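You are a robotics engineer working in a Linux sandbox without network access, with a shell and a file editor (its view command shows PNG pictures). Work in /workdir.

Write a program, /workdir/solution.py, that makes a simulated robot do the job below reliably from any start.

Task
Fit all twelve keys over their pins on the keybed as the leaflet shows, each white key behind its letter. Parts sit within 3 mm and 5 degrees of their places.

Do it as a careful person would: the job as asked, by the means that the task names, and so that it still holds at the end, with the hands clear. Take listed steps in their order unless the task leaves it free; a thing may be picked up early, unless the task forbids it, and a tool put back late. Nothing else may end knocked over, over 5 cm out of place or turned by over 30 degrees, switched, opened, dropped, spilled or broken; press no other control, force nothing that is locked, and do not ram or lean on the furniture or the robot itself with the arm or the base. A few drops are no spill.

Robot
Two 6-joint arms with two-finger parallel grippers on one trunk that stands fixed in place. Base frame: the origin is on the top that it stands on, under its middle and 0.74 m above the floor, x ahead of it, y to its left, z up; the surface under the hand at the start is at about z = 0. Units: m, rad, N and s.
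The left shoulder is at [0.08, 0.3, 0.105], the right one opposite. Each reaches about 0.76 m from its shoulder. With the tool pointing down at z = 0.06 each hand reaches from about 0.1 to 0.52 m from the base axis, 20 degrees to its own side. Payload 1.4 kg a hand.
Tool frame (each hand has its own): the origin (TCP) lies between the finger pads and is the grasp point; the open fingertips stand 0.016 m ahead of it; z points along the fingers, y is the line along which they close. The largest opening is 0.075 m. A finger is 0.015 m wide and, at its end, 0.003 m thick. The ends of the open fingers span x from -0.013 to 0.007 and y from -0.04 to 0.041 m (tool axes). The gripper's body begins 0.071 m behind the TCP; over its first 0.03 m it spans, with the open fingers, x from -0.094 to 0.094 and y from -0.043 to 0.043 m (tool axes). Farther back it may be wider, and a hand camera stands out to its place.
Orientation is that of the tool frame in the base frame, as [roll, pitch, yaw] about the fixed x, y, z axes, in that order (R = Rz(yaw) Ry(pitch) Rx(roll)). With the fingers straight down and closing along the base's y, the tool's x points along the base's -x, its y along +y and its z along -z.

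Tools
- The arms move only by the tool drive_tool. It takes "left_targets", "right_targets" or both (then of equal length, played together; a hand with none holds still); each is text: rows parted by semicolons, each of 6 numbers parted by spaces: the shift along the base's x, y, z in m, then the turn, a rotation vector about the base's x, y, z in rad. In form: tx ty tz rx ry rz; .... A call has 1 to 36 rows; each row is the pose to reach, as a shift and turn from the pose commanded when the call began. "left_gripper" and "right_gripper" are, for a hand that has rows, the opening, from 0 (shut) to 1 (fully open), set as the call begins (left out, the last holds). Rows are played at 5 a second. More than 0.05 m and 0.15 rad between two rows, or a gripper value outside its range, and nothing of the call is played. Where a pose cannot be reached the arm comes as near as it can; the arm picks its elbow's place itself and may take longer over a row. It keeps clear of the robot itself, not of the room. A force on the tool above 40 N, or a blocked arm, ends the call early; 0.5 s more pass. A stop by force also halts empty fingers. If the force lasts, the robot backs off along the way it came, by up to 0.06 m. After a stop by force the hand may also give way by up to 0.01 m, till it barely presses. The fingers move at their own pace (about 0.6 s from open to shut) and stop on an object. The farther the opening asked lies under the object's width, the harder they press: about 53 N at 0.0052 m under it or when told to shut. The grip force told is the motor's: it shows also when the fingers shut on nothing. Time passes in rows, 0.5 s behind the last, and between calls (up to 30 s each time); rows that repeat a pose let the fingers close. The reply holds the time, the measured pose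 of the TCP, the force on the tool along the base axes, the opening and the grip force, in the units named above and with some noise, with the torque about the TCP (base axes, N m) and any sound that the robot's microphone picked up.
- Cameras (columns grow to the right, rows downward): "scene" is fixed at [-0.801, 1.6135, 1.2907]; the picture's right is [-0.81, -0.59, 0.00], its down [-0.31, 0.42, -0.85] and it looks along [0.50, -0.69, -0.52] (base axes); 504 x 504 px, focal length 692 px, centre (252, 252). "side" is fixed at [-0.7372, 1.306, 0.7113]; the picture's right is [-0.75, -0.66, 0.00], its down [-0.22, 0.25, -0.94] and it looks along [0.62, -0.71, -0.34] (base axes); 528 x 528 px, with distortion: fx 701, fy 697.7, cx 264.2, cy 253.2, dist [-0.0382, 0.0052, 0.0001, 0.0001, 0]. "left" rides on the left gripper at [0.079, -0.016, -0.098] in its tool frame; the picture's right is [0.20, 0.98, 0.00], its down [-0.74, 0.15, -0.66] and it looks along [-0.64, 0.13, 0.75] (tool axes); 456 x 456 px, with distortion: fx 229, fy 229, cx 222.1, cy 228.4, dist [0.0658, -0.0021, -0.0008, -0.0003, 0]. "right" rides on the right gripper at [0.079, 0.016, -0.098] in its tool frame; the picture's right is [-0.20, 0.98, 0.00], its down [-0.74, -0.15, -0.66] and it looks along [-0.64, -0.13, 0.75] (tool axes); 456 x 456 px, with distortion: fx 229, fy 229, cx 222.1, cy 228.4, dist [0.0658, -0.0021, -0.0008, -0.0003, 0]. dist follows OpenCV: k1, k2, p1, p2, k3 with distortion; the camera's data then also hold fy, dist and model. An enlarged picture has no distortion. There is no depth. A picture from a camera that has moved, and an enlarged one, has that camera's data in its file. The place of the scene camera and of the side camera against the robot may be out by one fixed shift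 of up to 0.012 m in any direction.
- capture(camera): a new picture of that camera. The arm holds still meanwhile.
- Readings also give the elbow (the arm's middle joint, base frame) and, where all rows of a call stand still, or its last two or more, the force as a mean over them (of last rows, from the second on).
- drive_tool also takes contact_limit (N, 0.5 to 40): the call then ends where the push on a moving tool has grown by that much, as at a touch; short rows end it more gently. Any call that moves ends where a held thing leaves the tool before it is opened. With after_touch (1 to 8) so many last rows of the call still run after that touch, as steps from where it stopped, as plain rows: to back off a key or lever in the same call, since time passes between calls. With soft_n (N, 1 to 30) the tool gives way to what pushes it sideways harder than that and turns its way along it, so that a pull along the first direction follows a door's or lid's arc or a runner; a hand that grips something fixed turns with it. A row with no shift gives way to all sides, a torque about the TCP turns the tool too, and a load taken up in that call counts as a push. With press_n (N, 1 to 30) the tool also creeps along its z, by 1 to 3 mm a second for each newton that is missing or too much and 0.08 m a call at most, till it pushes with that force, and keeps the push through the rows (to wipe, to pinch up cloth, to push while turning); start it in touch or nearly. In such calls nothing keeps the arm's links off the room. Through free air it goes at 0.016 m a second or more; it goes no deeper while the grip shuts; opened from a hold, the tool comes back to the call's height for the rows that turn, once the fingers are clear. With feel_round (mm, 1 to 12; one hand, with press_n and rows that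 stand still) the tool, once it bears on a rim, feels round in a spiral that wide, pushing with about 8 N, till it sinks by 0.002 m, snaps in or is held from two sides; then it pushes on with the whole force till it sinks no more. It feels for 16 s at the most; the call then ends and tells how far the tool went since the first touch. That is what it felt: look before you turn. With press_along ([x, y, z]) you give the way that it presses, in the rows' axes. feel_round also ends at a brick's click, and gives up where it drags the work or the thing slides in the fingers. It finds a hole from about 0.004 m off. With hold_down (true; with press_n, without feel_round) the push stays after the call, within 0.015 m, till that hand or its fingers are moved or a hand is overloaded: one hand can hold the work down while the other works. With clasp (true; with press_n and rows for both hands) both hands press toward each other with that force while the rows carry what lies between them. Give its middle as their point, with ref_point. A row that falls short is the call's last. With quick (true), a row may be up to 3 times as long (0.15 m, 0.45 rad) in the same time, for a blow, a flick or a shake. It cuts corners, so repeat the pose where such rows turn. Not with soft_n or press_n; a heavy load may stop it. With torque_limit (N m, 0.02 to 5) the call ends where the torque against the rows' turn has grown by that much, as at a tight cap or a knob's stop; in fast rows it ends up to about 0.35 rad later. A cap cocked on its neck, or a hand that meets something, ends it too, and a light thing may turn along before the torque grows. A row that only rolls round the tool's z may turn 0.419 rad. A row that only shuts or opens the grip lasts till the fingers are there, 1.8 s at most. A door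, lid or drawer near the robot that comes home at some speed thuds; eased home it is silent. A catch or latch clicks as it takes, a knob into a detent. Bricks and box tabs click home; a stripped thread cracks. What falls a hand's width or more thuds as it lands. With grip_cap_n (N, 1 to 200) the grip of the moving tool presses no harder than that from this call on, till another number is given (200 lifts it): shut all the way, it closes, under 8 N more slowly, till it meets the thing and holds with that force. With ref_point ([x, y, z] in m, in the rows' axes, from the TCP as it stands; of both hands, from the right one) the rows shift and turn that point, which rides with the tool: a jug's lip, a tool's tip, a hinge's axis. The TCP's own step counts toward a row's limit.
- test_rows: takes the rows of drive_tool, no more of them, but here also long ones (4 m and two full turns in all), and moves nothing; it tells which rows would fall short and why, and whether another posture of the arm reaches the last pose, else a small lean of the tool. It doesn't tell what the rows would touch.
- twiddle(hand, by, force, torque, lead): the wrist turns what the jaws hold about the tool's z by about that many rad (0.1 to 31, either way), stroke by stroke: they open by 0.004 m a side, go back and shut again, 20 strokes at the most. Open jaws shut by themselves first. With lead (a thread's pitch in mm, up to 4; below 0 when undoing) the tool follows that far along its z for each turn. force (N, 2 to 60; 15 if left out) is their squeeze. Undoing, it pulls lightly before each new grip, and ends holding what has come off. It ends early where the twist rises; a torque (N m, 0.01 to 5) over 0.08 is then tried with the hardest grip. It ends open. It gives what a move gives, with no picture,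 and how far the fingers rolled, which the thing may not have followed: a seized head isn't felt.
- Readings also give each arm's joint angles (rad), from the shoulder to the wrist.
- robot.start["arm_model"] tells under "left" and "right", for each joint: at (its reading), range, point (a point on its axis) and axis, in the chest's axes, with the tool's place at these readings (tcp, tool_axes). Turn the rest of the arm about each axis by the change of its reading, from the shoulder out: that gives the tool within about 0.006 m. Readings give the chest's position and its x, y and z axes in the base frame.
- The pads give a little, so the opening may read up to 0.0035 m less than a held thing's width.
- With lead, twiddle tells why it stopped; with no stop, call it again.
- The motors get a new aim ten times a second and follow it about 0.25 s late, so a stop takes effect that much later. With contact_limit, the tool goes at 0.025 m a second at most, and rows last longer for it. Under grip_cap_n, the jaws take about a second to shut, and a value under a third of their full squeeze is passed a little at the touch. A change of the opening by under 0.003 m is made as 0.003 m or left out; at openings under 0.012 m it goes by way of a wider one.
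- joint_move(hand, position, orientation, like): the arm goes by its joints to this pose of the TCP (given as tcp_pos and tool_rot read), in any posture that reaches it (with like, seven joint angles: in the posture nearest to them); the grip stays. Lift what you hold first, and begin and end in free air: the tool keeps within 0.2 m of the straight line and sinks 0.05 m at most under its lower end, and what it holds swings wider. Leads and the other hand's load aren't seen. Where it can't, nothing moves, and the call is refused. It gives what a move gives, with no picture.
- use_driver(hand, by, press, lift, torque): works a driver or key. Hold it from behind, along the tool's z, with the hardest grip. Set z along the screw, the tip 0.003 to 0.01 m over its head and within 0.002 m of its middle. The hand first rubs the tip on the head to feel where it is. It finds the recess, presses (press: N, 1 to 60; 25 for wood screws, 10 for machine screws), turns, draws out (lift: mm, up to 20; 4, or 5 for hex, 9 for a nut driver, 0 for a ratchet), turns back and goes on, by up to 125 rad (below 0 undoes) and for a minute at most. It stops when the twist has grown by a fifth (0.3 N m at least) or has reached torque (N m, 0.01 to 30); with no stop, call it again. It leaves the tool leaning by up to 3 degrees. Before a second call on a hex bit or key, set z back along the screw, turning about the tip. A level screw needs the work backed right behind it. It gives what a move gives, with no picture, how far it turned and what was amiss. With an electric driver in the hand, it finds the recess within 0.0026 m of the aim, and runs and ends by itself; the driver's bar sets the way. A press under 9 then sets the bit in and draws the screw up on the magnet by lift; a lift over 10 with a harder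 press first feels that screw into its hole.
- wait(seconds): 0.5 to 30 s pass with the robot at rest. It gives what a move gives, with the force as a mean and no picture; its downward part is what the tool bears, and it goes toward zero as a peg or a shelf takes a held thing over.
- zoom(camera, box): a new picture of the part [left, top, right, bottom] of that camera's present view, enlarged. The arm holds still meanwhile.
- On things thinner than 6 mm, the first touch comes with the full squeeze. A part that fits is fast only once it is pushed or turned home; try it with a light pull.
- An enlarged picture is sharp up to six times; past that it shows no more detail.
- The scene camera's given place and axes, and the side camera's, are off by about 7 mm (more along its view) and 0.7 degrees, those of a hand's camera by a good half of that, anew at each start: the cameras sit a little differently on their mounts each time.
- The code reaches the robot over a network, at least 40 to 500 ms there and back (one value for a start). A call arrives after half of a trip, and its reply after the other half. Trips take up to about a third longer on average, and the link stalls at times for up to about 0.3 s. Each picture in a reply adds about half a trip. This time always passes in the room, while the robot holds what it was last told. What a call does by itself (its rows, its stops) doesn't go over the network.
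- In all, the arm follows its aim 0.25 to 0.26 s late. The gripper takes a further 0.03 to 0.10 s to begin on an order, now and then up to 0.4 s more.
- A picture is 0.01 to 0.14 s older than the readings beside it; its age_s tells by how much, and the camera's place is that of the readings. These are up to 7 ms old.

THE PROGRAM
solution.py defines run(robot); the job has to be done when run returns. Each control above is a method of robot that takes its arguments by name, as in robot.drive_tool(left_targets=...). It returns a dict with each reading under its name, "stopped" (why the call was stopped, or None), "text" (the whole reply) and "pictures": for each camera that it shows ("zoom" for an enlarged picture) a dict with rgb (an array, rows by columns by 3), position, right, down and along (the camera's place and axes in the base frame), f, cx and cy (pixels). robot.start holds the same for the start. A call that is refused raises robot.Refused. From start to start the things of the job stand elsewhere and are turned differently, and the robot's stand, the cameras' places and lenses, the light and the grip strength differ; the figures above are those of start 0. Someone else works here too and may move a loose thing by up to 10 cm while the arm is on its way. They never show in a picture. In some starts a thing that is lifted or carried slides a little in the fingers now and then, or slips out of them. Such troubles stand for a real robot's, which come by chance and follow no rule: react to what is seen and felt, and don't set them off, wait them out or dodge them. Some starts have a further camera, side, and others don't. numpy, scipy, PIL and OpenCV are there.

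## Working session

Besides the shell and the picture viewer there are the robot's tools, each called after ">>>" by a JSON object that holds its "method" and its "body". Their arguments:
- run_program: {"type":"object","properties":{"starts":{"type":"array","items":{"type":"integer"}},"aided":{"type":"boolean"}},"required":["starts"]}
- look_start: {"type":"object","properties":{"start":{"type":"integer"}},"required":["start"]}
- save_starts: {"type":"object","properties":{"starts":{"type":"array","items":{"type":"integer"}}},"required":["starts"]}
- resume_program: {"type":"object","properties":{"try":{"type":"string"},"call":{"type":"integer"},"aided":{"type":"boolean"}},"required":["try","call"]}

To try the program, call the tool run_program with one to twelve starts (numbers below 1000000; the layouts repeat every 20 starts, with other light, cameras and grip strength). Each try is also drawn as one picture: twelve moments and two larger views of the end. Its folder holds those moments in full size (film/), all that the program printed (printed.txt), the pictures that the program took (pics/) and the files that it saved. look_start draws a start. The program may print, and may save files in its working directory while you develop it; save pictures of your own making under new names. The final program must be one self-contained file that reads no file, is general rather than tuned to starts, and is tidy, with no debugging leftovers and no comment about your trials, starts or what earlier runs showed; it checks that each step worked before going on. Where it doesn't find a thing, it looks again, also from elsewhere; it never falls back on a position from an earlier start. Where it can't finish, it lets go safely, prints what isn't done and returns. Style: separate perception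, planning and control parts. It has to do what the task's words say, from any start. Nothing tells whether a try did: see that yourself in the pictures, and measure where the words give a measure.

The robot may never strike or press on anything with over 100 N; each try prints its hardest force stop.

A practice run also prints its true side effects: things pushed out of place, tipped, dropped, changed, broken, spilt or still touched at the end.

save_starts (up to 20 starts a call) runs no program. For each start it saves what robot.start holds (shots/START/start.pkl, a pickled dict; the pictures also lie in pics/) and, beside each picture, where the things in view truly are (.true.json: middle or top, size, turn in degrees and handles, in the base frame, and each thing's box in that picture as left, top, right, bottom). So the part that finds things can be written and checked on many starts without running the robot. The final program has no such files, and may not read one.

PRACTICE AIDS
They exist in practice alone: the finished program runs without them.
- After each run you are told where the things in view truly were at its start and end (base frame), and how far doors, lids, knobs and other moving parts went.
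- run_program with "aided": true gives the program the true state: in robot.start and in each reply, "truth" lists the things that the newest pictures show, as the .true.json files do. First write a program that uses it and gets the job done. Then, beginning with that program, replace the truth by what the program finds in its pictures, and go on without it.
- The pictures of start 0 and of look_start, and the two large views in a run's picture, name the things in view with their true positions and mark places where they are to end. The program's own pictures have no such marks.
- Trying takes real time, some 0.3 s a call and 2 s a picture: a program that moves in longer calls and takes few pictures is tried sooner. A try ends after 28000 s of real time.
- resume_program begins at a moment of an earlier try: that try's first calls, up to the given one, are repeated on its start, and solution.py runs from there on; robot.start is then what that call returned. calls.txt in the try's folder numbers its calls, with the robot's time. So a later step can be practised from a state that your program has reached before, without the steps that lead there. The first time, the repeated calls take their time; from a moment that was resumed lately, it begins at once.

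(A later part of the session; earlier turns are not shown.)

```bash
cd /workdir; ls; ls src dev exp; cat build.sh; wc -l src/*.py; cat src/a_base.py
```

```text
__pycache__
build.sh
dev
exp
mont.py
pics
runs
shots
solution.py
src
start0
dev:
ba0.py
ba1.pkl
ba1.py
ba2.pkl
ba2.py
ba3.pkl
ba3.py
core.py
f.sh
fing.py
fing2.py
fit.py
fitb.py
gt.pkl
ins.py
kin1.py
kin2.py
letters.npy
letters.pkl
lib.py
mounts.pkl
pins.py
rect1.py
rect2.py
show.py
snap.py
stats.py
t1.py
t10.py
t11.py
t12.py
t13.py
t14.py
t15.py
t16.py
t17.py
t18.py
t19.py
t2.py
t20.py
t21.py
t3.py
t4.py
t5.py
t6.py
t7.py
t8.py
t9.py

exp:
base.py
e1.py
e2.py
e3.py
e4.py
e5.py
e6.py
e7.py
e8.py
kin.py

src:
a_base.py
b_see.py
c_plan.py
d_control.py
e_job.py
z_debug.py
#!/bin/bash
# build.sh [dev]: join the parts into solution.py
cd /workdir; cat src/[a-y]_*.py > solution.py
[ "$1" = dev ] && cat src/z_debug.py >> solution.py
[ -n "$2" ] && cat $2 >> solution.py
python -m py_compile solution.py && wc -l solution.py
  283 src/a_base.py
  705 src/b_see.py
  233 src/c_plan.py
  106 src/d_control.py
  213 src/e_job.py
   71 src/z_debug.py
 1611 total
"""Fit the twelve keys of a piano kit over the pins of its keybed.

The hand cameras find the keybed and the keys by matching box models to the edges in their pictures. Every
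such match also corrects the arm's own idea of where it is. A key is taken from above, aligned over its pins by
sight, lowered, let go and looked at again. A key that the placing hand can't reach is first laid down for it by
the other hand.

Lengths are in mm and angles in rad. Poses are 4 x 4 matrices. The world frame has the base's axes and its z = 0
on top of the kit board. A twist is a shift followed by a rotation vector.
"""
from dataclasses import dataclass, field, replace
from functools import cache, cached_property
from itertools import permutations, product

import cv2
import numpy as np
from scipy.linalg import block_diag
from scipy.spatial.transform import Rotation

# ======================================================================================================================
# Geometry
# ======================================================================================================================

DEG = np.pi / 180


def pose(shift=(0, 0, 0), turn=(0, 0, 0)):
    """The pose with this origin and this rotation, given as a vector or a matrix."""
    turn = np.array(turn, float)
    result = np.eye(4)
    result[:3, :3] = turn if turn.ndim == 2 else cv2.Rodrigues(turn)[0]
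    result[:3, 3] = shift
    return result


def nearest_rotation(axes):
    return Rotation.from_matrix(np.transpose(axes)).as_matrix()


def flat(x, y, yaw, z=0.0):
    return pose((x, y, z), (0, 0, yaw))


def inverse(frame):
    return pose(-frame[:3, :3].T @ frame[:3, 3], frame[:3, :3].T)


def apply(frame, points):
    return np.asarray(points, float) @ frame[:3, :3].T + frame[:3, 3]


def from_twist(twist):
    return pose(twist[:3], twist[3:])


def to_twist(frame):
    return np.r_[frame[:3, 3], Rotation.from_matrix(frame[:3, :3]).as_rotvec()]


def difference(goal, start):
    """The shift and the turn from one pose to another, both along the outer frame's axes."""
    return to_twist(pose(goal[:3, 3] - start[:3, 3], goal[:3, :3] @ start[:3, :3].T))


def moved(frame, step):
    return pose(frame[:3, 3] + step[:3], from_twist(step)[:3, :3] @ frame[:3, :3])


def raised(frame, height):
    return pose((0, 0, height)) @ frame


def between(start, goal, share):
    return moved(start, share * difference(goal, start))


def rolled(face):
    """The turn about x that brings a key's top (0), left (1), bottom (2) or right (3) face up."""
    return pose(turn=(face * np.pi / 2, 0, 0))


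def heading(frame):
    return np.arctan2(frame[1, 0], frame[0, 0])


def adjoint(frame):
    """The matrix that takes a twist in this frame's axes to the outer frame's."""
    turn = frame[:3, :3]
    return np.block([[turn, np.cross(frame[:3, 3], turn.T).T], [np.zeros((3, 3)), turn]])


def unit(vectors):
    return vectors / np.maximum(np.linalg.norm(vectors, axis=-1, keepdims=True), 1e-9)


def spread(shift, degrees):
    """The covariance of a twist whose parts are uncertain by so many mm and degrees."""
    return np.diag(np.r_[np.ones(3) * shift, np.ones(3) * degrees * DEG] ** 2)


def grid(low, high, spacing):
    """The middles of the cells, about this wide, that fill a box."""
    counts = [max(1, round((b - a) / spacing)) for a, b in zip(low, high)]
    axes = [a + (b - a) * (np.arange(n) + 0.5) / n for a, b, n in zip(low, high, counts)]
    return np.stack(np.meshgrid(*axes, indexing="ij"), -1).reshape(-1, len(axes))


def enter_blocks(normals, offsets, origins, directions):
    """For each ray and each block of six faces, how far along the ray it enters; infinite where it misses."""
    normals = normals.transpose(1, 2, 0)
    rates = directions @ normals
    meets = (offsets.T[:, None] - origins @ normals) / np.where(rates == 0, 1e-9, rates)
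    near, far = np.where(rates < 0, meets, -np.inf).max(0), np.where(rates < 0, np.inf, meets).min(0)
    return np.where((near < far) & (near > 0), near, np.inf)


class Chain:
    """An arm's kinematics as its readings tell them."""

    def __init__(self, start, side):
        model = start["arm_model"][side]
        self.used = [index for index, axis in enumerate(model["axis"]) if any(axis)]
        chest = pose(np.array(start["chest position"]) * 1000, nearest_rotation(start["chest axes"]))
        self.rest = np.array(model["at"])[self.used]
        self.limits = np.array(model["range"])[self.used]
        self.axes = unit(np.array(model["axis"])[self.used] @ chest[:3, :3].T)
        self.points = apply(chest, np.array(model["point"])[self.used] * 1000)
        self.rest_tool = chest @ pose(np.array(model["tcp"]) * 1000, nearest_rotation(model["tool_axes"]))

    def forward(self, angles):
        """The tool's pose, and its shift and turn for a unit turn of each joint."""
        frame, axes, points = np.eye(4), [], []
        for axis, point, angle in zip(self.axes, self.points, angles - self.rest):
            axes.append(frame[:3, :3] @ axis)
            points.append(apply(frame, point))
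            frame = frame @ pose(point, axis * angle) @ pose(-point)
        frame = frame @ self.rest_tool
        return frame, np.c_[np.cross(axes, frame[:3, 3] - np.array(points)), axes].T

    def solve(self, goal):
        """The joint angles, in the arm's usual posture, that put the tool at the goal; None if it is too far."""
        angles = self.rest.copy()
        wanted, present = goal[:2, 3] - self.points[0, :2], self.rest_tool[:2, 3] - self.points[0, :2]
        angles[0] += self.axes[0, 2] * (np.arctan2(*wanted[::-1]) - np.arctan2(*present[::-1]))
        for _ in range(20):
            frame, slopes = self.forward(angles)
            step = np.linalg.lstsq(slopes, difference(goal, frame), rcond=None)[0]
            if np.abs(step).max() < 1e-5:
                return angles
            angles += step * min(1.0, 0.5 / np.abs(step).max())
        return None

    def margin(self, angles):
        """How far the joints are from their ends."""
        return -1.0 if angles is None else min((angles - self.limits[:, 0]).min(), (self.limits[:, 1] - angles).min())


# ======================================================================================================================
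# The kit and the gripper
# ======================================================================================================================

BOARD, FELT, IVORY, SHADED_IVORY, WOOD, EBONY, UNSEEN, OTHER = range(8)
COLOURS = np.array([(65., 98, 150), (105, 44, 56), (200, 228, 252), (135, 155, 176), (130, 126, 100), (24, 30, 42)])
BOARD_THICKNESS = 12.0


class Block:
    """A painted box with rounded edges. Its top may be set in from its front, its rear and its sides."""

    def __init__(self, x, y, z, paint, radius=0.0, taper=(0, 0, 0)):
        self.paint, self.radius = paint, radius
        self.corners = np.array(list(product(x, y, z)), float).reshape(2, 2, 2, 3)
        inset = list(product((taper[0], -taper[1]), (taper[2], -taper[2])))
        self.corners[:, :, 1, :2] += np.reshape(inset, (2, 2, 2))
        faces = np.array([self.corners.take(end, axis) for axis, end in product(range(3), range(2))])
        normals = unit(np.cross(faces[:, 0, 1] - faces[:, 0, 0], faces[:, 1, 0] - faces[:, 0, 0]))
        self.normals = normals * np.array([1, -1, -1, 1, 1, -1])[:, None]
        self.offsets = (self.normals * faces[:, 0, 0]).sum(1)

    def ridge(self):
        """Points along the middle of the top, a little inside."""
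        bottom, top = self.corners.mean(1).transpose(1, 0, 2)
        front, rear = top + 0.15 * (bottom - top)
        return np.linspace(front, rear, round((rear[0] - front[0]) / 5))[1:-1]

    def edges(self):
        """Points along the edges, each with its edge's direction and the normals of the two faces that meet there."""
        for axis, ends in product(range(3), product(range(2), repeat=2)):
            start, end = np.moveaxis(self.corners, axis, 2)[ends]
            normals = self.normals[2 * np.delete(range(3), axis) + ends]
            length = np.linalg.norm(end - start)
            count = round(length / np.clip(length / 8, 2.0, 4.0))
            for index in range(count):
                yield start + (end - start) * (index + 0.5) / count, unit(end - start), normals


class Shape:
    def __init__(self, blocks):
        self.corners = np.concatenate([block.corners.reshape(8, 3) for block in blocks])
        self.bounds = self.corners.min(0), self.corners.max(0)
        self.size = self.bounds[1] - self.bounds[0]
        self.centre = np.mean(self.bounds, 0)
        self.hull = Block(*np.transpose(self.bounds), OTHER)
        self.normals, self.offsets, self.paint, self.radius = (
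            np.array([getattr(block, name) for block in blocks]) for name in ("normals", "offsets", "paint", "radius"))
        self.cover = np.concatenate([block.ridge() for block in blocks if block.paint in (IVORY, EBONY)])
        edges = [(*edge, index) for index, block in enumerate(blocks) for edge in block.edges()]
        self.edge, self.tangent, self.edge_normals, self.edge_block = map(np.array, zip(*edges))

    def rest(self, face=0, front=0.0, rear=0.0):
        """The pose in which the shape lies along x with this face up and its ends so high above the board."""
        lowest = apply(rolled(face), self.corners)[:, 2].min()
        return pose((0, 0, front), (0, (front - rear) / self.size[0], 0)) @ raised(rolled(face), -lowest)

    def spine(self, count):
        """Points along the shape's length, halfway up."""
        return np.linspace(self.centre * (0, 1, 1), self.centre * (2, 1, 1), count)

    def cast(self, origins, directions):
        """How far along each ray the shape is met, and at which block."""
        distance, block = np.full(len(directions), np.inf), np.zeros(len(directions), int)
        near = np.isfinite(enter_blocks(self.hull.normals[None], self.hull.offsets[None], origins, directions)[:, 0])
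        entries = enter_blocks(self.normals, self.offsets, origins[near], directions[near])
        distance[near], block[near] = entries.min(1), entries.argmin(1)
        return distance, block


# A key's frame: the origin is under the middle of its front end, x points to its rear and z up.
TAIL_OFFSETS = {"C": 5.05, "D": 0.0, "E": -5.05, "F": 5.05, "G": 1.7, "A": -1.7, "B": -5.05}
BLACK = "black"
LETTER_AREA = (4.0, -9.5), (28.0, 9.5)


def white_key(offset):
    head, tail = (-11.2, 11.2), (offset - 6.1, offset + 6.1)
    return Shape([Block((0.01, 46.7), head, (19.1, 19.6), IVORY), Block((46.7, 134.8), tail, (19.1, 19.6), IVORY),
                  Block((0, 0.9), head, (0, 19.59), SHADED_IVORY), Block((0.9, 46.7), head, (0, 19.1), WOOD),
                  Block((46.7, 134.8), tail, (0, 19.1), WOOD), Block((134.8, 165), tail, (0, 18), WOOD, 0.2)])


KEY_SHAPES = {letter: white_key(offset) for letter, offset in TAIL_OFFSETS.items()}
KEY_SHAPES[BLACK] = Shape([Block((0.05, 86), (-5.43, 5.43), (17.5, 31.65), EBONY, 0.6, taper=(5.9, 0, 0.13)),
                           Block((0, 115.9), (-5.6, 5.6), (0, 18.15), WOOD)])

# The keybed's frame: the origin is under its middle, x points away from the lettered slip and z up.
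KEYBED_SHAPE = Shape([Block((-101.1, 101.1), (-104, 104), (1, 15.8), EBONY, 1.4),
                      Block((-101.1, 101.1), (84.7, 103.9), (15.8, 35.4), FELT, 2.3),
                      Block((-101.1, 101.1), (-103.9, -84.7), (15.8, 35.4), FELT, 2.3),
                      Block((-101.1, -79.1), (-84.7, 84.7), (15.8, 26.5), FELT, 0.3),
                      Block((91.6, 101.8), (-84.7, 84.7), (15.8, 34), FELT, 2.3),
                      Block((-64, -46.2), (-84.7, 84.7), (15.8, 21.85), FELT, 0.4),
                      Block((-20.9, -3.1), (-84.7, 84.7), (15.8, 21.85), FELT, 0.4),
                      Block((64.6, 82.4), (-84.7, 84.7), (15.8, 21.85), FELT, 0.4)])
# Where along a key it can be gripped; the usual place comes first and the one farthest to the rear last.
STATIONS = {kind: (45, 25, 62, 104) if kind == BLACK else (66, 88, 110, 18, 140) for kind in KEY_SHAPES}
PIN_LENGTH = 10.7
HOLES = {kind: np.array([(21.6, 0, 0), (150, offset, 0)]) for kind, offset in TAIL_OFFSETS.items()}
HOLES[BLACK] = np.array([(15.6, 0, 0), (101, 0, 0)])


@dataclass(eq=False)
class Seat:
    name: str
    kind: str
    pose: np.ndarray


# In the leaflet's order: the white keys from C to B, then the black ones.
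SEATS = [Seat(letter, letter, pose((-76.5, (3 - place) * 23.5, 22))) for place, letter in enumerate("CDEFGAB")]
SEATS += [Seat(letter + " sharp", BLACK, pose((-27.5, side, 22)))
          for letter, side in zip("CDFGA", (61.2, 32.8, -8.4, -35.25, -62.1))]

# The outline of the finger on the tool's +y side when shut, from its knuckle round the tip to its far edge.
FINGER = np.array([(5.6, 22.9, -47.9), (5.55, 7.7, -11.6), (5.4, 2.8, 16.1), (5.6, 0.1, 16.1), (-5.85, -0.1, 15.0),
                   (-53.3, 1.75, -31.7)])
FINGERTIP = 16.0
PALM = np.array(list(product((-94, -47, 0, 47, 94), (-43, 0, 43), (-68,))))
FULL_OPENING = 75.0
POINTING_DOWN = pose(turn=np.diag([-1.0, 1.0, -1.0]))
```

```bash
cd /workdir; sed -n 1,420p src/b_see.py
```

```text
# ======================================================================================================================
# Perception
# ======================================================================================================================

# How far a body may be from where it is believed to be: along it, across it and upward.
FIXED = spread(0.01, 0.002)
ON_BOARD = spread((15, 15, 0.05), (0.03, 0.03, 6))
ON_PINS = spread((0.4, 0.3, 0.3), (0.4, 0.15, 0.15))
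OVER_PINS = spread((1, 0.7, 6), (0.7, 4, 0.4))
IN_FINGERS = spread((4, 0.5, 3), (0.4, 4, 0.4))
GRIPPED = spread(0.25, 0.2)
ASKEW = spread((6, 6, 1), (1, 1, 3))
ANYHOW = spread(10, (20, 10, 10))


@dataclass(eq=False)
class Body:
    """The keybed or a key. A held key's pose is in the frame of its hand's camera, with the face toward the hand."""
    kind: str
    pose: np.ndarray
    slack: np.ndarray
    seat: Seat = None
    held: bool = False
    face: int = 0

    @property
    def shape(self):
        return KEY_SHAPES.get(self.kind, KEYBED_SHAPE)

    @property
    def centre(self):
        return apply(self.pose, self.shape.centre)

    @property
    def covariance(self):
        turn = adjoint(rolled(-self.face))
        return turn @ self.slack @ turn.T

    @property
    def loose(self):
        return self.kind in KEY_SHAPES and not self.seat and not self.held


def cast(shapes, poses, origins, directions):
    """For each ray: how far along it a shape is met, which one that is (-1: none), and the block and its paint."""
    origins, directions = np.broadcast_arrays(origins, directions)
    count = len(origins)
    distance, which, block, paint = np.full(count, np.inf), np.full(count, -1), np.full(count, 0), np.full(count, BOARD)
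    for index, (shape, frame) in enumerate(zip(shapes, poses)):
        reach, part = shape.cast(apply(inverse(frame), origins), directions @ frame[:3, :3])
        near = reach < distance
        distance[near], which[near], block[near], paint[near] = reach[near], index, part[near], shape.paint[part[near]]
    return distance, which, block, paint


def room(bodies, points, direction=(0.0, 0.0, -1.0)):
    """How far each point can go this way till it meets one of the bodies or the board; below 0 if it is past that."""
    origins = points - 100 * np.array(direction)
    distance = cast([body.shape for body in bodies], [body.pose for body in bodies], origins, direction)[0]
    return np.minimum(distance - 100, points[:, 2] / -direction[2])


def finger_outlines(opening):
    return [(FINGER + (0, opening / 2, 0)) * (1, side, 1) for side in (1, -1)]


class Picture:
    """A picture from a hand camera, with its colours balanced on the board. Points are given in the camera's frame."""

    def __init__(self, shot, usual_gain=1.4):
        rgb = np.array(shot["rgb"], np.float32)
        board = rgb[(rgb[..., 2] > 1.4 * rgb[..., 0]) & (rgb[..., 2] > 60)]
        self.gain = COLOURS[BOARD] / np.median(board, axis=0) if len(board) > 5000 else usual_gain
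        self.rgb = rgb * np.float32(self.gain)
        self.focal = np.array([shot["f"], shot.get("fy", shot["f"])])
        self.middle = np.array([shot["cx"], shot["cy"]]) - 0.5
        self.distortion = shot.get("dist", np.zeros(5))
        self.hidden = np.zeros(self.rgb.shape[:2], bool)

    def project(self, points):
        k1, k2, p1, p2, k3 = self.distortion
        depth = np.maximum(points[..., 2], 1e-3)
        x, y = np.clip(points[..., 0] / depth, -9, 9), np.clip(points[..., 1] / depth, -9, 9)
        r = np.minimum(x * x + y * y, 4)
        gain = 1 + r * (k1 + r * (k2 + r * k3))
        bent = [x * gain + 2 * p1 * x * y + p2 * (r + 2 * x * x), y * gain + p1 * (r + 2 * y * y) + 2 * p2 * x * y]
        return np.stack(bent, -1) * self.focal + self.middle

    def sample(self, pixels):
        pixels = pixels.astype(np.float32)
        return cv2.remap(self.rgb, pixels[..., 0], pixels[..., 1], cv2.INTER_CUBIC, borderMode=cv2.BORDER_REPLICATE)

    def lookup(self, image, points, outside):
        """The values of an image of this picture's size at these points."""
        column, row = np.moveaxis(np.rint(self.project(points)).astype(int), -1, 0)
        rows, columns = self.hidden.shape
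        inside = (points[..., 2] > 10) & (column > 3) & (row > 3) & (column < columns - 4) & (row < rows - 4)
        return np.where(inside, image[row.clip(0, rows - 1), column.clip(0, columns - 1)], outside)

    def shows(self, points):
        return ~self.lookup(self.hidden, points, True)

    def hide_gripper(self, mount, opening):
        """Leave out of all later use what the fingers and the gripper's body cover."""
        mask = np.zeros(self.hidden.shape, np.uint8)
        parts = [list(product((6, 20), (-70, 0, 70), (-56, -85)))]
        for outline in finger_outlines(opening):
            base = [outline[0] * (1, 1.06, 1.25), outline[0] * (1, 1.06, 1), outline[3] - (0, 0, 75)]
            parts += [outline[1:], np.vstack([outline[[0, 1, 5]], base])]
        for part in parts:
            pixels = self.project(apply(inverse(mount), part))
            cv2.fillConvexPoly(mask, cv2.convexHull(np.rint(pixels).astype(np.int32)), 1)
        mask[int(self.middle[1] + self.focal[1] / 2):] = 1
        self.hidden = cv2.dilate(mask, cv2.getStructuringElement(cv2.MORPH_ELLIPSE, (7, 7))) > 0

    @cached_property
    def paints(self):
        """The paint that each pixel seems to show."""
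        red, green, blue = np.moveaxis(cv2.GaussianBlur(self.rgb, (0, 0), 0.7), -1, 0)
        dark = np.uint8((blue < 56) | ((blue < 100) & (red > 0.49 * blue) & (red < blue)))
        tests = {UNSEEN: self.hidden,
                 FELT: (red > 1.55 * green) & (red > 35),
                 WOOD: (red > blue) & (red > 35),
                 IVORY: (red > 120) & (red > 0.7 * blue),
                 EBONY: cv2.morphologyEx(dark, cv2.MORPH_OPEN, np.ones((5, 5), np.uint8)) > 0,
                 BOARD: red < 0.52 * blue}
        return np.select(list(tests.values()), list(tests), OTHER).astype(np.uint8)

    def find_edges(self, points, tangents, outward, contrasts, reach):
        """Search across each expected edge, this many pixels either way, for a step of colour as in contrasts."""
        pixels = self.project(points)
        along = unit(self.project(points + 0.1 * tangents) - pixels)
        across = along[:, ::-1] * (1, -1)
        across *= np.sign(((self.project(points + 0.1 * outward) - pixels) * across).sum(1))[:, None]
        steps = np.arange(-reach - 4, reach + 4.1, 0.5)
        line = pixels[:, None] + steps[:, None] * across[:, None]
        profile = sum(self.sample(line + side * along[:, None]) for side in (-1.2, 0, 1.2)) / 3
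        taps = np.arange(-3, 3.1, 0.5)
        kernel = taps * np.exp(-taps ** 2 / 2)
        signal = (profile * unit(contrasts)[:, None]).sum(2)
        slope = cv2.filter2D(signal, -1, kernel[None] / kernel[taps > 0].sum(), borderType=cv2.BORDER_REPLICATE)
        before, peak, after = slope[:, 7:-9], slope[:, 8:-8], slope[:, 9:-7]
        strength = np.linalg.norm(contrasts, axis=1)[:, None]
        is_peak = (peak >= before) & (peak > after) & (peak > np.maximum(0.05 * strength, 5))
        merit = is_peak * np.minimum(peak, 0.5 * strength) * np.exp(-0.5 * (steps[8:-8] / reach) ** 2)
        best = np.arange(len(points)), merit.argmax(1)
        bend = np.minimum(before[best] - 2 * peak[best] + after[best], -1e-6)
        offset = steps[8:-8][best[1]] + 0.25 * (before[best] - after[best]) / bend
        # Blur makes the brighter side of an edge look a little wider than it is.
        inner, middle, outer = (profile[best[0], best[1] + index].mean(1) for index in (4, 8, 12))
        offset += 0.16 * np.clip((outer - inner) / (middle + 10), -1.5, 1.5)
        return Edges(self, pixels + offset[:, None] * across, across, is_peak[best])


@dataclass
class Edges:
    """Where a picture shows the edges that were searched for."""
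    picture: Picture
    pixels: np.ndarray
    across: np.ndarray
    found: np.ndarray

    def misses(self, points):
        miss = ((self.picture.project(points) - self.pixels) * self.across).sum(1)
        return np.where(self.found, miss, 1e3)

    def equations(self, points, tolerance):
        """The points' misses in pixels and their slopes against a twist in the camera's frame, weighted robustly."""
        miss = self.misses(points)
        slope = np.stack([(self.misses(points + 0.05 * axis) - miss) / 0.05 for axis in np.eye(3)], 1)
        weight = self.found / (1 + (miss / tolerance) ** 2) / max(1.0, tolerance)
        return weight * miss, weight[:, None] * np.c_[slope, np.cross(points, slope)]


def find_mount(views, mount):
    """The camera's pose on the tool, from the fingers' outline in (picture, opening) views, and how well it fits."""
    nominal, counts = mount, (16, 10, 2, 5, 12)
    information = np.linalg.inv(spread(4, 0.25))
    outlines = []
    for picture, opening in views:
        rows = [(start + share * (end - start), unit(end - start), side)
                for outline, side in zip(finger_outlines(opening), (1, -1))
                for start, end, count in zip(outline, outline[1:], counts)
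                for share in np.linspace(0.15, 0.6 if end[0] < -20 else 0.85, count)]
        outlines.append((picture, *map(np.array, zip(*rows))))
    for reach in (20, 14, 10, 7, 5, 3, 2, 2):
        searches = []
        for picture, points, tangents, sides in outlines:
            points, tangents = apply(inverse(mount), points), tangents @ mount[:3, :3]
            outward = unit(np.cross(points, tangents)) * sides[:, None]
            contrasts = np.tile((-25.0, 5.0, 40.0), (len(points), 1))
            searches.append(picture.find_edges(points, tangents, outward, contrasts, reach))
        for _ in range(3):
            parts = [edges.equations(apply(inverse(mount), outline[1]), max(0.5, reach / 2))
                     for edges, outline in zip(searches, outlines)]
            miss, slope = map(np.concatenate, zip(*parts))
            pull = slope.T @ miss - information @ to_twist(inverse(nominal) @ mount)
            mount = mount @ from_twist(np.linalg.solve(slope.T @ slope + information, pull))
    hits = [np.abs(edges.misses(apply(inverse(mount), outline[1]))) < 0.8 for edges, outline in zip(searches, outlines)]
    return mount, np.mean(np.any(hits, axis=0))


@dataclass
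class Match:
    """What a picture says about the camera's pose and the bodies in view."""
    camera: np.ndarray
    covariance: np.ndarray
    poses: dict
    overall: float = 0.0  # the share of all expected edges that are there
    support: dict = field(default_factory=dict)  # the same for each body; the keybed's counts the keys on it
    evidence: dict = field(default_factory=dict)  # how many edge points were expected

    def confirms(self, body, needed=0.6):
        return self.evidence.get(body, 0) >= 25 and self.support[body] >= needed

    def denies(self, body):
        return self.evidence.get(body, 0) >= 40 and self.support[body] < 0.4

    def fixed(self, without=None):
        """The bodies as they were seen, to serve as the backdrop of another match."""
        return [replace(body, pose=frame) for body, frame in self.poses.items() if body is not without]


def expected_edges(picture, shapes, poses, count):
    """The edge points that should show of the first few shapes, which have these poses in the camera's frame.

    Each comes with its owner, its place on it, its direction, the way out, whether it bounds a face that is seen
    almost edge-on, and two colour steps to look for: one that is blind to the steps close beside it, and the plain one.
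    """
    parts = []
    for index, (shape, frame) in enumerate(zip(shapes[:count], poses)):
        sight = unit(shape.edge - inverse(frame)[:3, 3])
        corner = shape.edge_normals.sum(1) / (1 + shape.edge_normals.prod(1).sum(1, keepdims=True))
        outward = unit(np.cross(sight, shape.tangent))
        outward *= np.sign((outward * corner).sum(1))[:, None]
        rounded = shape.edge + (outward - corner) * shape.radius[shape.edge_block, None]
        facing = -(sight[:, None] * shape.edge_normals).sum(2)
        keep = (facing > 0).any(1) & picture.shows(apply(frame, shape.edge))
        grazing = (np.abs(shape.tangent[:, 0]) > 0.9) & (np.abs(sight[:, 1]) < 0.4)
        edge_on = ((facing > 0) & (facing < 0.15)).any(1)
        turn = frame[:3, :3].T
        columns = (np.full(len(keep), index), rounded, apply(frame, shape.edge), shape.tangent @ turn, outward @ turn,
                   shape.edge_block, grazing, edge_on)
        parts.append([column[keep] for column in columns])
    owner, local, points, tangents, outward, block, grazing, edge_on = map(np.concatenate, zip(*parts))
    pixel = outward * points[:, 2:] / picture.focal[0]
    rays = np.concatenate([points + step * pixel for step in (-2.5, -0.8, 0.8, 2.5, -0.1, 0.1)])
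    distance, which, part, paints = (values.reshape(6, -1) for values in cast(shapes, poses, np.zeros(3), rays))
    steps = np.diff(COLOURS[paints[:4]], axis=0)
    beside = steps[[0, 2]].transpose(1, 0, 2)
    overlap = np.linalg.solve(beside @ beside.transpose(0, 2, 1) + 100 * np.eye(2), beside @ steps[1][..., None])
    blind = steps[1] - (overlap * beside).sum(1)
    keep = (which[4] == owner) & (part[4] == block) & (distance[5] > 0.99) & (np.linalg.norm(blind, axis=1) > 45)
    keep &= ((paints[4] == paints[1]) | (paints[5] == paints[2])) & ~np.isin(paints[1:3], (IVORY, SHADED_IVORY)).all(0)
    # At a grazing angle, the side of a black key mirrors its surroundings.
    keep &= ~(grazing & (which[1] == which[2]) & (np.sort(paints[1:3], axis=0).T == (WOOD, EBONY)).all(1))
    return [values[keep] for values in (owner, local, tangents, outward, edge_on, blind, steps[1])]


def match(picture, camera, covariance, bodies, reach, start=None, backdrop=()):
    """Move the camera and the bodies, each within its uncertainty, till the models' edges lie on the picture's.

    The start may give other poses than the believed ones to begin with; the camera's stands under None. The bodies of
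    the backdrop stay as they are.
    """
    priors = [camera] + [body.pose for body in bodies]
    frames = [(start or {}).get(body, prior) for body, prior in zip([None] + bodies, priors)]
    information = np.linalg.inv(block_diag(covariance, *[body.covariance for body in bodies]))
    everything = bodies + list(backdrop)

    def in_camera():
        back, poses = inverse(frames[0]), frames[1:] + [body.pose for body in backdrop]
        return [frame if body.held else back @ frame for body, frame in zip(everything, poses)]

    def placed(owner, local):
        poses = np.array(in_camera())[owner]
        return (poses[:, :3, :3] @ local[..., None])[..., 0] + poses[:, :3, 3]

    for width in [width for width in (26, 19, 13, 8, 5, 3) if width <= reach] + [2]:
        owner, local, tangents, outward, edge_on, blind, plain = expected_edges(
            picture, [body.shape for body in everything], in_camera(), len(bodies))
        if not len(owner):
            return Match(camera, covariance, dict(zip(bodies, priors[1:])))
        edges = picture.find_edges(placed(owner, local), tangents, outward, blind, width)
        for tolerance in (width, width / 1.5, width / 2.5, width / 3):
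            miss, slope = edges.equations(placed(owner, local), tolerance)
            slopes = np.zeros((len(miss), len(information)))
            for index, (body, frame) in enumerate(zip(bodies, in_camera())):
                own = owner == index
                slopes[own, :6] = 0 if body.held else -slope[own]
                slopes[own, 6 * index + 6:6 * index + 12] = slope[own] @ adjoint(frame)
            drift = np.concatenate([to_twist(inverse(prior) @ frame) for prior, frame in zip(priors, frames)])
            normal = slopes.T @ slopes + information
            step = -np.linalg.solve(normal, slopes.T @ miss + information @ drift)
            frames = [frame @ from_twist(twist) for frame, twist in zip(frames, step.reshape(-1, 6))]
    points = placed(owner, local)
    hue = plain - np.outer(plain @ unit(COLOURS[IVORY]), unit(COLOURS[IVORY]))
    searches = [edges] + [picture.find_edges(points, tangents, outward, contrasts, 2) for contrasts in (plain, hue)]
    hit = np.any([np.abs(search.misses(points)) < 1.1 for search in searches], axis=0)
    # An edge that is missing in deep shade, or at a face that is seen almost edge-on, tells nothing.
    sides = picture.project(points)[:, None] + edges.across[:, None] * np.array([[-2], [2]])
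    told = hit | ((picture.sample(sides).max((1, 2)) > 75) & ~edge_on)
    overall = hit.sum() / (told.sum() + 1)
    result = Match(frames[0], np.linalg.inv(normal)[:6, :6], dict(zip(bodies, frames[1:])), overall)
    for index, (body, frame) in enumerate(zip(bodies, in_camera())):
        lengthwise = np.abs(tangents @ frame[:3, 0]) > 0.5
        parts = [other for other, key in enumerate(bodies) if other == index or (key.seat and body.kind == "keybed")]
        groups = [hit[told & np.isin(owner, parts) & (lengthwise == kind)] for kind in (True, False)]
        result.support[body] = min((group.sum() + 1.5) / (len(group) + 2) for group in groups)
        result.evidence[body] = sum(map(len, groups))
    return result


def is_settled(covariance):
    """Whether a camera's pose is known well enough for the nearest edges in its picture to be the right ones."""
    return np.trace(covariance[:3, :3]) < 4 ** 2


def match_scene(picture, camera, covariance, bodies):
    """The best match, trying other starts for the camera as long as many edges are missing."""
    shifts = list(np.vstack([np.eye(3), -np.eye(3)]) * 9)
    if not is_settled(covariance):
        shifts += [flat(0, 0, turn * np.pi / 4)[:3, 0] * radius for radius in (20, 34) for turn in range(8)]
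    best = match(picture, camera, covariance, bodies, 13)
    for shift in shifts:
        if best.evidence and best.overall < (0.7 if is_settled(covariance) else 0.88):
            other = match(picture, camera, covariance, bodies, 13, {None: pose(shift) @ camera})
            best = other if other.overall > best.overall + 0.05 else best
    return best


def refit(picture, seen, key):
    """Amend a match for a key whose edges were only partly found, if it fits clearly better somewhere near."""
    slack, changes = key.slack, [pose((shift, 0, 0)) for shift in (0, 4, -4, 8, -8, 12, -12)]
    if key.seat:
        front, rear = HOLES[key.kind][:, 0]
        changes = [pose((front, 0, first), (0, (first - second) / (rear - front), 0)) @ pose((-front, 0, 0))
                   for first, second in product((0, PIN_LENGTH / 2, PIN_LENGTH), repeat=2)]
    elif key.held:
        slack, pivot = IN_FINGERS, pose(key.shape.centre) @ rolled(-key.face)
        changes += [pivot @ pose((0, 0, drop), (0, pitch * DEG, 0)) @ inverse(pivot)
                    for drop, pitch in product((0, -4), (0, 5, -5, 11, -11, 18, -18))]
    needed = seen.support.get(key, 1) + 0.1
    for change in changes:
        if needed < 0.92:
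            guess = replace(key, pose=key.pose @ change, slack=slack)
            other = match(picture, seen.camera, FIXED, [guess], 5, backdrop=seen.fixed(key))
            if other.confirms(guess) and other.support[guess] > needed:
                seen.poses[key], seen.evidence[key] = other.poses[guess], other.evidence[guess]
                seen.support[key] = needed = other.support[guess]


class Template:
    """A key in one way of lying, as spots of each paint that it shows from above and a ring of spots around."""
    SPACING, COUNT = 3.0, 29

    def __init__(self, kind, slack, face=0, front=0.0, rear=0.0):
        shape = KEY_SHAPES[kind]
        rest = shape.rest(face, front, rear)
        corners = apply(rest, shape.corners)
        spots = grid(corners.min(0)[:2] - 3 * self.SPACING, corners.max(0)[:2] + 3 * self.SPACING, self.SPACING)
        depth, which, _, paint = cast([shape], [rest], np.insert(spots, 2, 100, axis=1), (0.0, 0.0, -1.0))
        inside = which == 0
        gaps = np.linalg.norm(spots[:, None] - spots[inside], axis=2)
        nearest = np.nonzero(inside)[0][gaps.argmin(1)]
        paint, height = paint[nearest], 2 * np.rint(50 - depth[nearest] / 2)
        groups = [np.nonzero(inside & (paint == own))[0] for own in (WOOD, IVORY, EBONY)]
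        groups.append(np.nonzero(np.abs(gaps.min(1) - 2 * self.SPACING) < self.SPACING / 2)[0])
        used = np.concatenate([group[np.linspace(0, len(group) - 1, self.COUNT).astype(int)]
                               for group in groups if len(group) > 20])
        end = spots[inside & (spots[:, 0] > spots[inside, 0].max() - 12)].mean(0)
        self.spots, self.inside, self.paint, self.height = spots[used] - end, inside[used], paint[used], height[used]
        self.key = Body(kind, pose(np.r_[-end, 0]) @ rest, slack, face=face)
        self.end_height = height[groups[0][-1]]


STANDING = [Template(kind, ON_BOARD) for kind in ("C", "D", "E", BLACK)]


@cache
def fallen(kind):
    """Templates for a key that lies on any face, on the board or on top of other things."""
    heights = ((0, 0), (22, 0), (0, 22), (45, 0), (0, 45), (22, 22), (45, 22), (22, 45), (42, 42))
    return [Template(kind, ANYHOW, face, *ends) for ends, face in product(heights, range(4))]


def expected_paints(picture, camera, bodies):
    """The paints that a picture should show, roughly: higher blocks cover lower ones."""
    blocks = []
    for body in bodies:
        corners = apply(camera @ body.pose if body.held else body.pose, body.shape.corners).reshape(-1, 8, 3)
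        blocks += zip(corners, body.shape.paint)
    image = np.full(picture.hidden.shape, BOARD, np.uint8)
    for corners, paint in sorted(blocks, key=lambda block: block[0][:, 2].max()):
        points = apply(inverse(camera), corners)
        points = np.linspace(points, points[np.roll(range(8), 4)], 8).reshape(-1, 3)
        pixels = np.int32(np.rint(picture.project(points[points[:, 2] > 20])))
        if len(pixels):
            cv2.fillConvexPoly(image, cv2.convexHull(pixels), int(IVORY if paint == SHADED_IVORY else paint))
    return image


def widened(mask, reach):
    disc = cv2.getStructuringElement(cv2.MORPH_ELLIPSE, (2 * reach + 1, 2 * reach + 1))
    return cv2.dilate(np.uint8(mask), disc) > 0


class TopView:
    """The paints of a picture, laid out on level planes over the board, and which of them known bodies explain."""
    CELL, SPAN, MARGIN = 2.0, 560.0, 90

    def __init__(self, picture, camera, known=()):
        self.picture, self.camera, self.planes = picture, camera, {}
        expected, self.unexplained = expected_paints(picture, camera, known), picture.paints.copy()
        for paint in (FELT, IVORY, WOOD, EBONY):
            self.unexplained[widened(expected == paint, 3) & (picture.paints == paint)] = OTHER
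        self.origin = camera[:2, 3] + camera[:2, 2] * 150 - self.SPAN / 2
        self.cells = np.moveaxis(np.mgrid[0:self.SPAN:self.CELL, 0:self.SPAN:self.CELL], 0, -1) + self.origin

    def plane(self, height):
```

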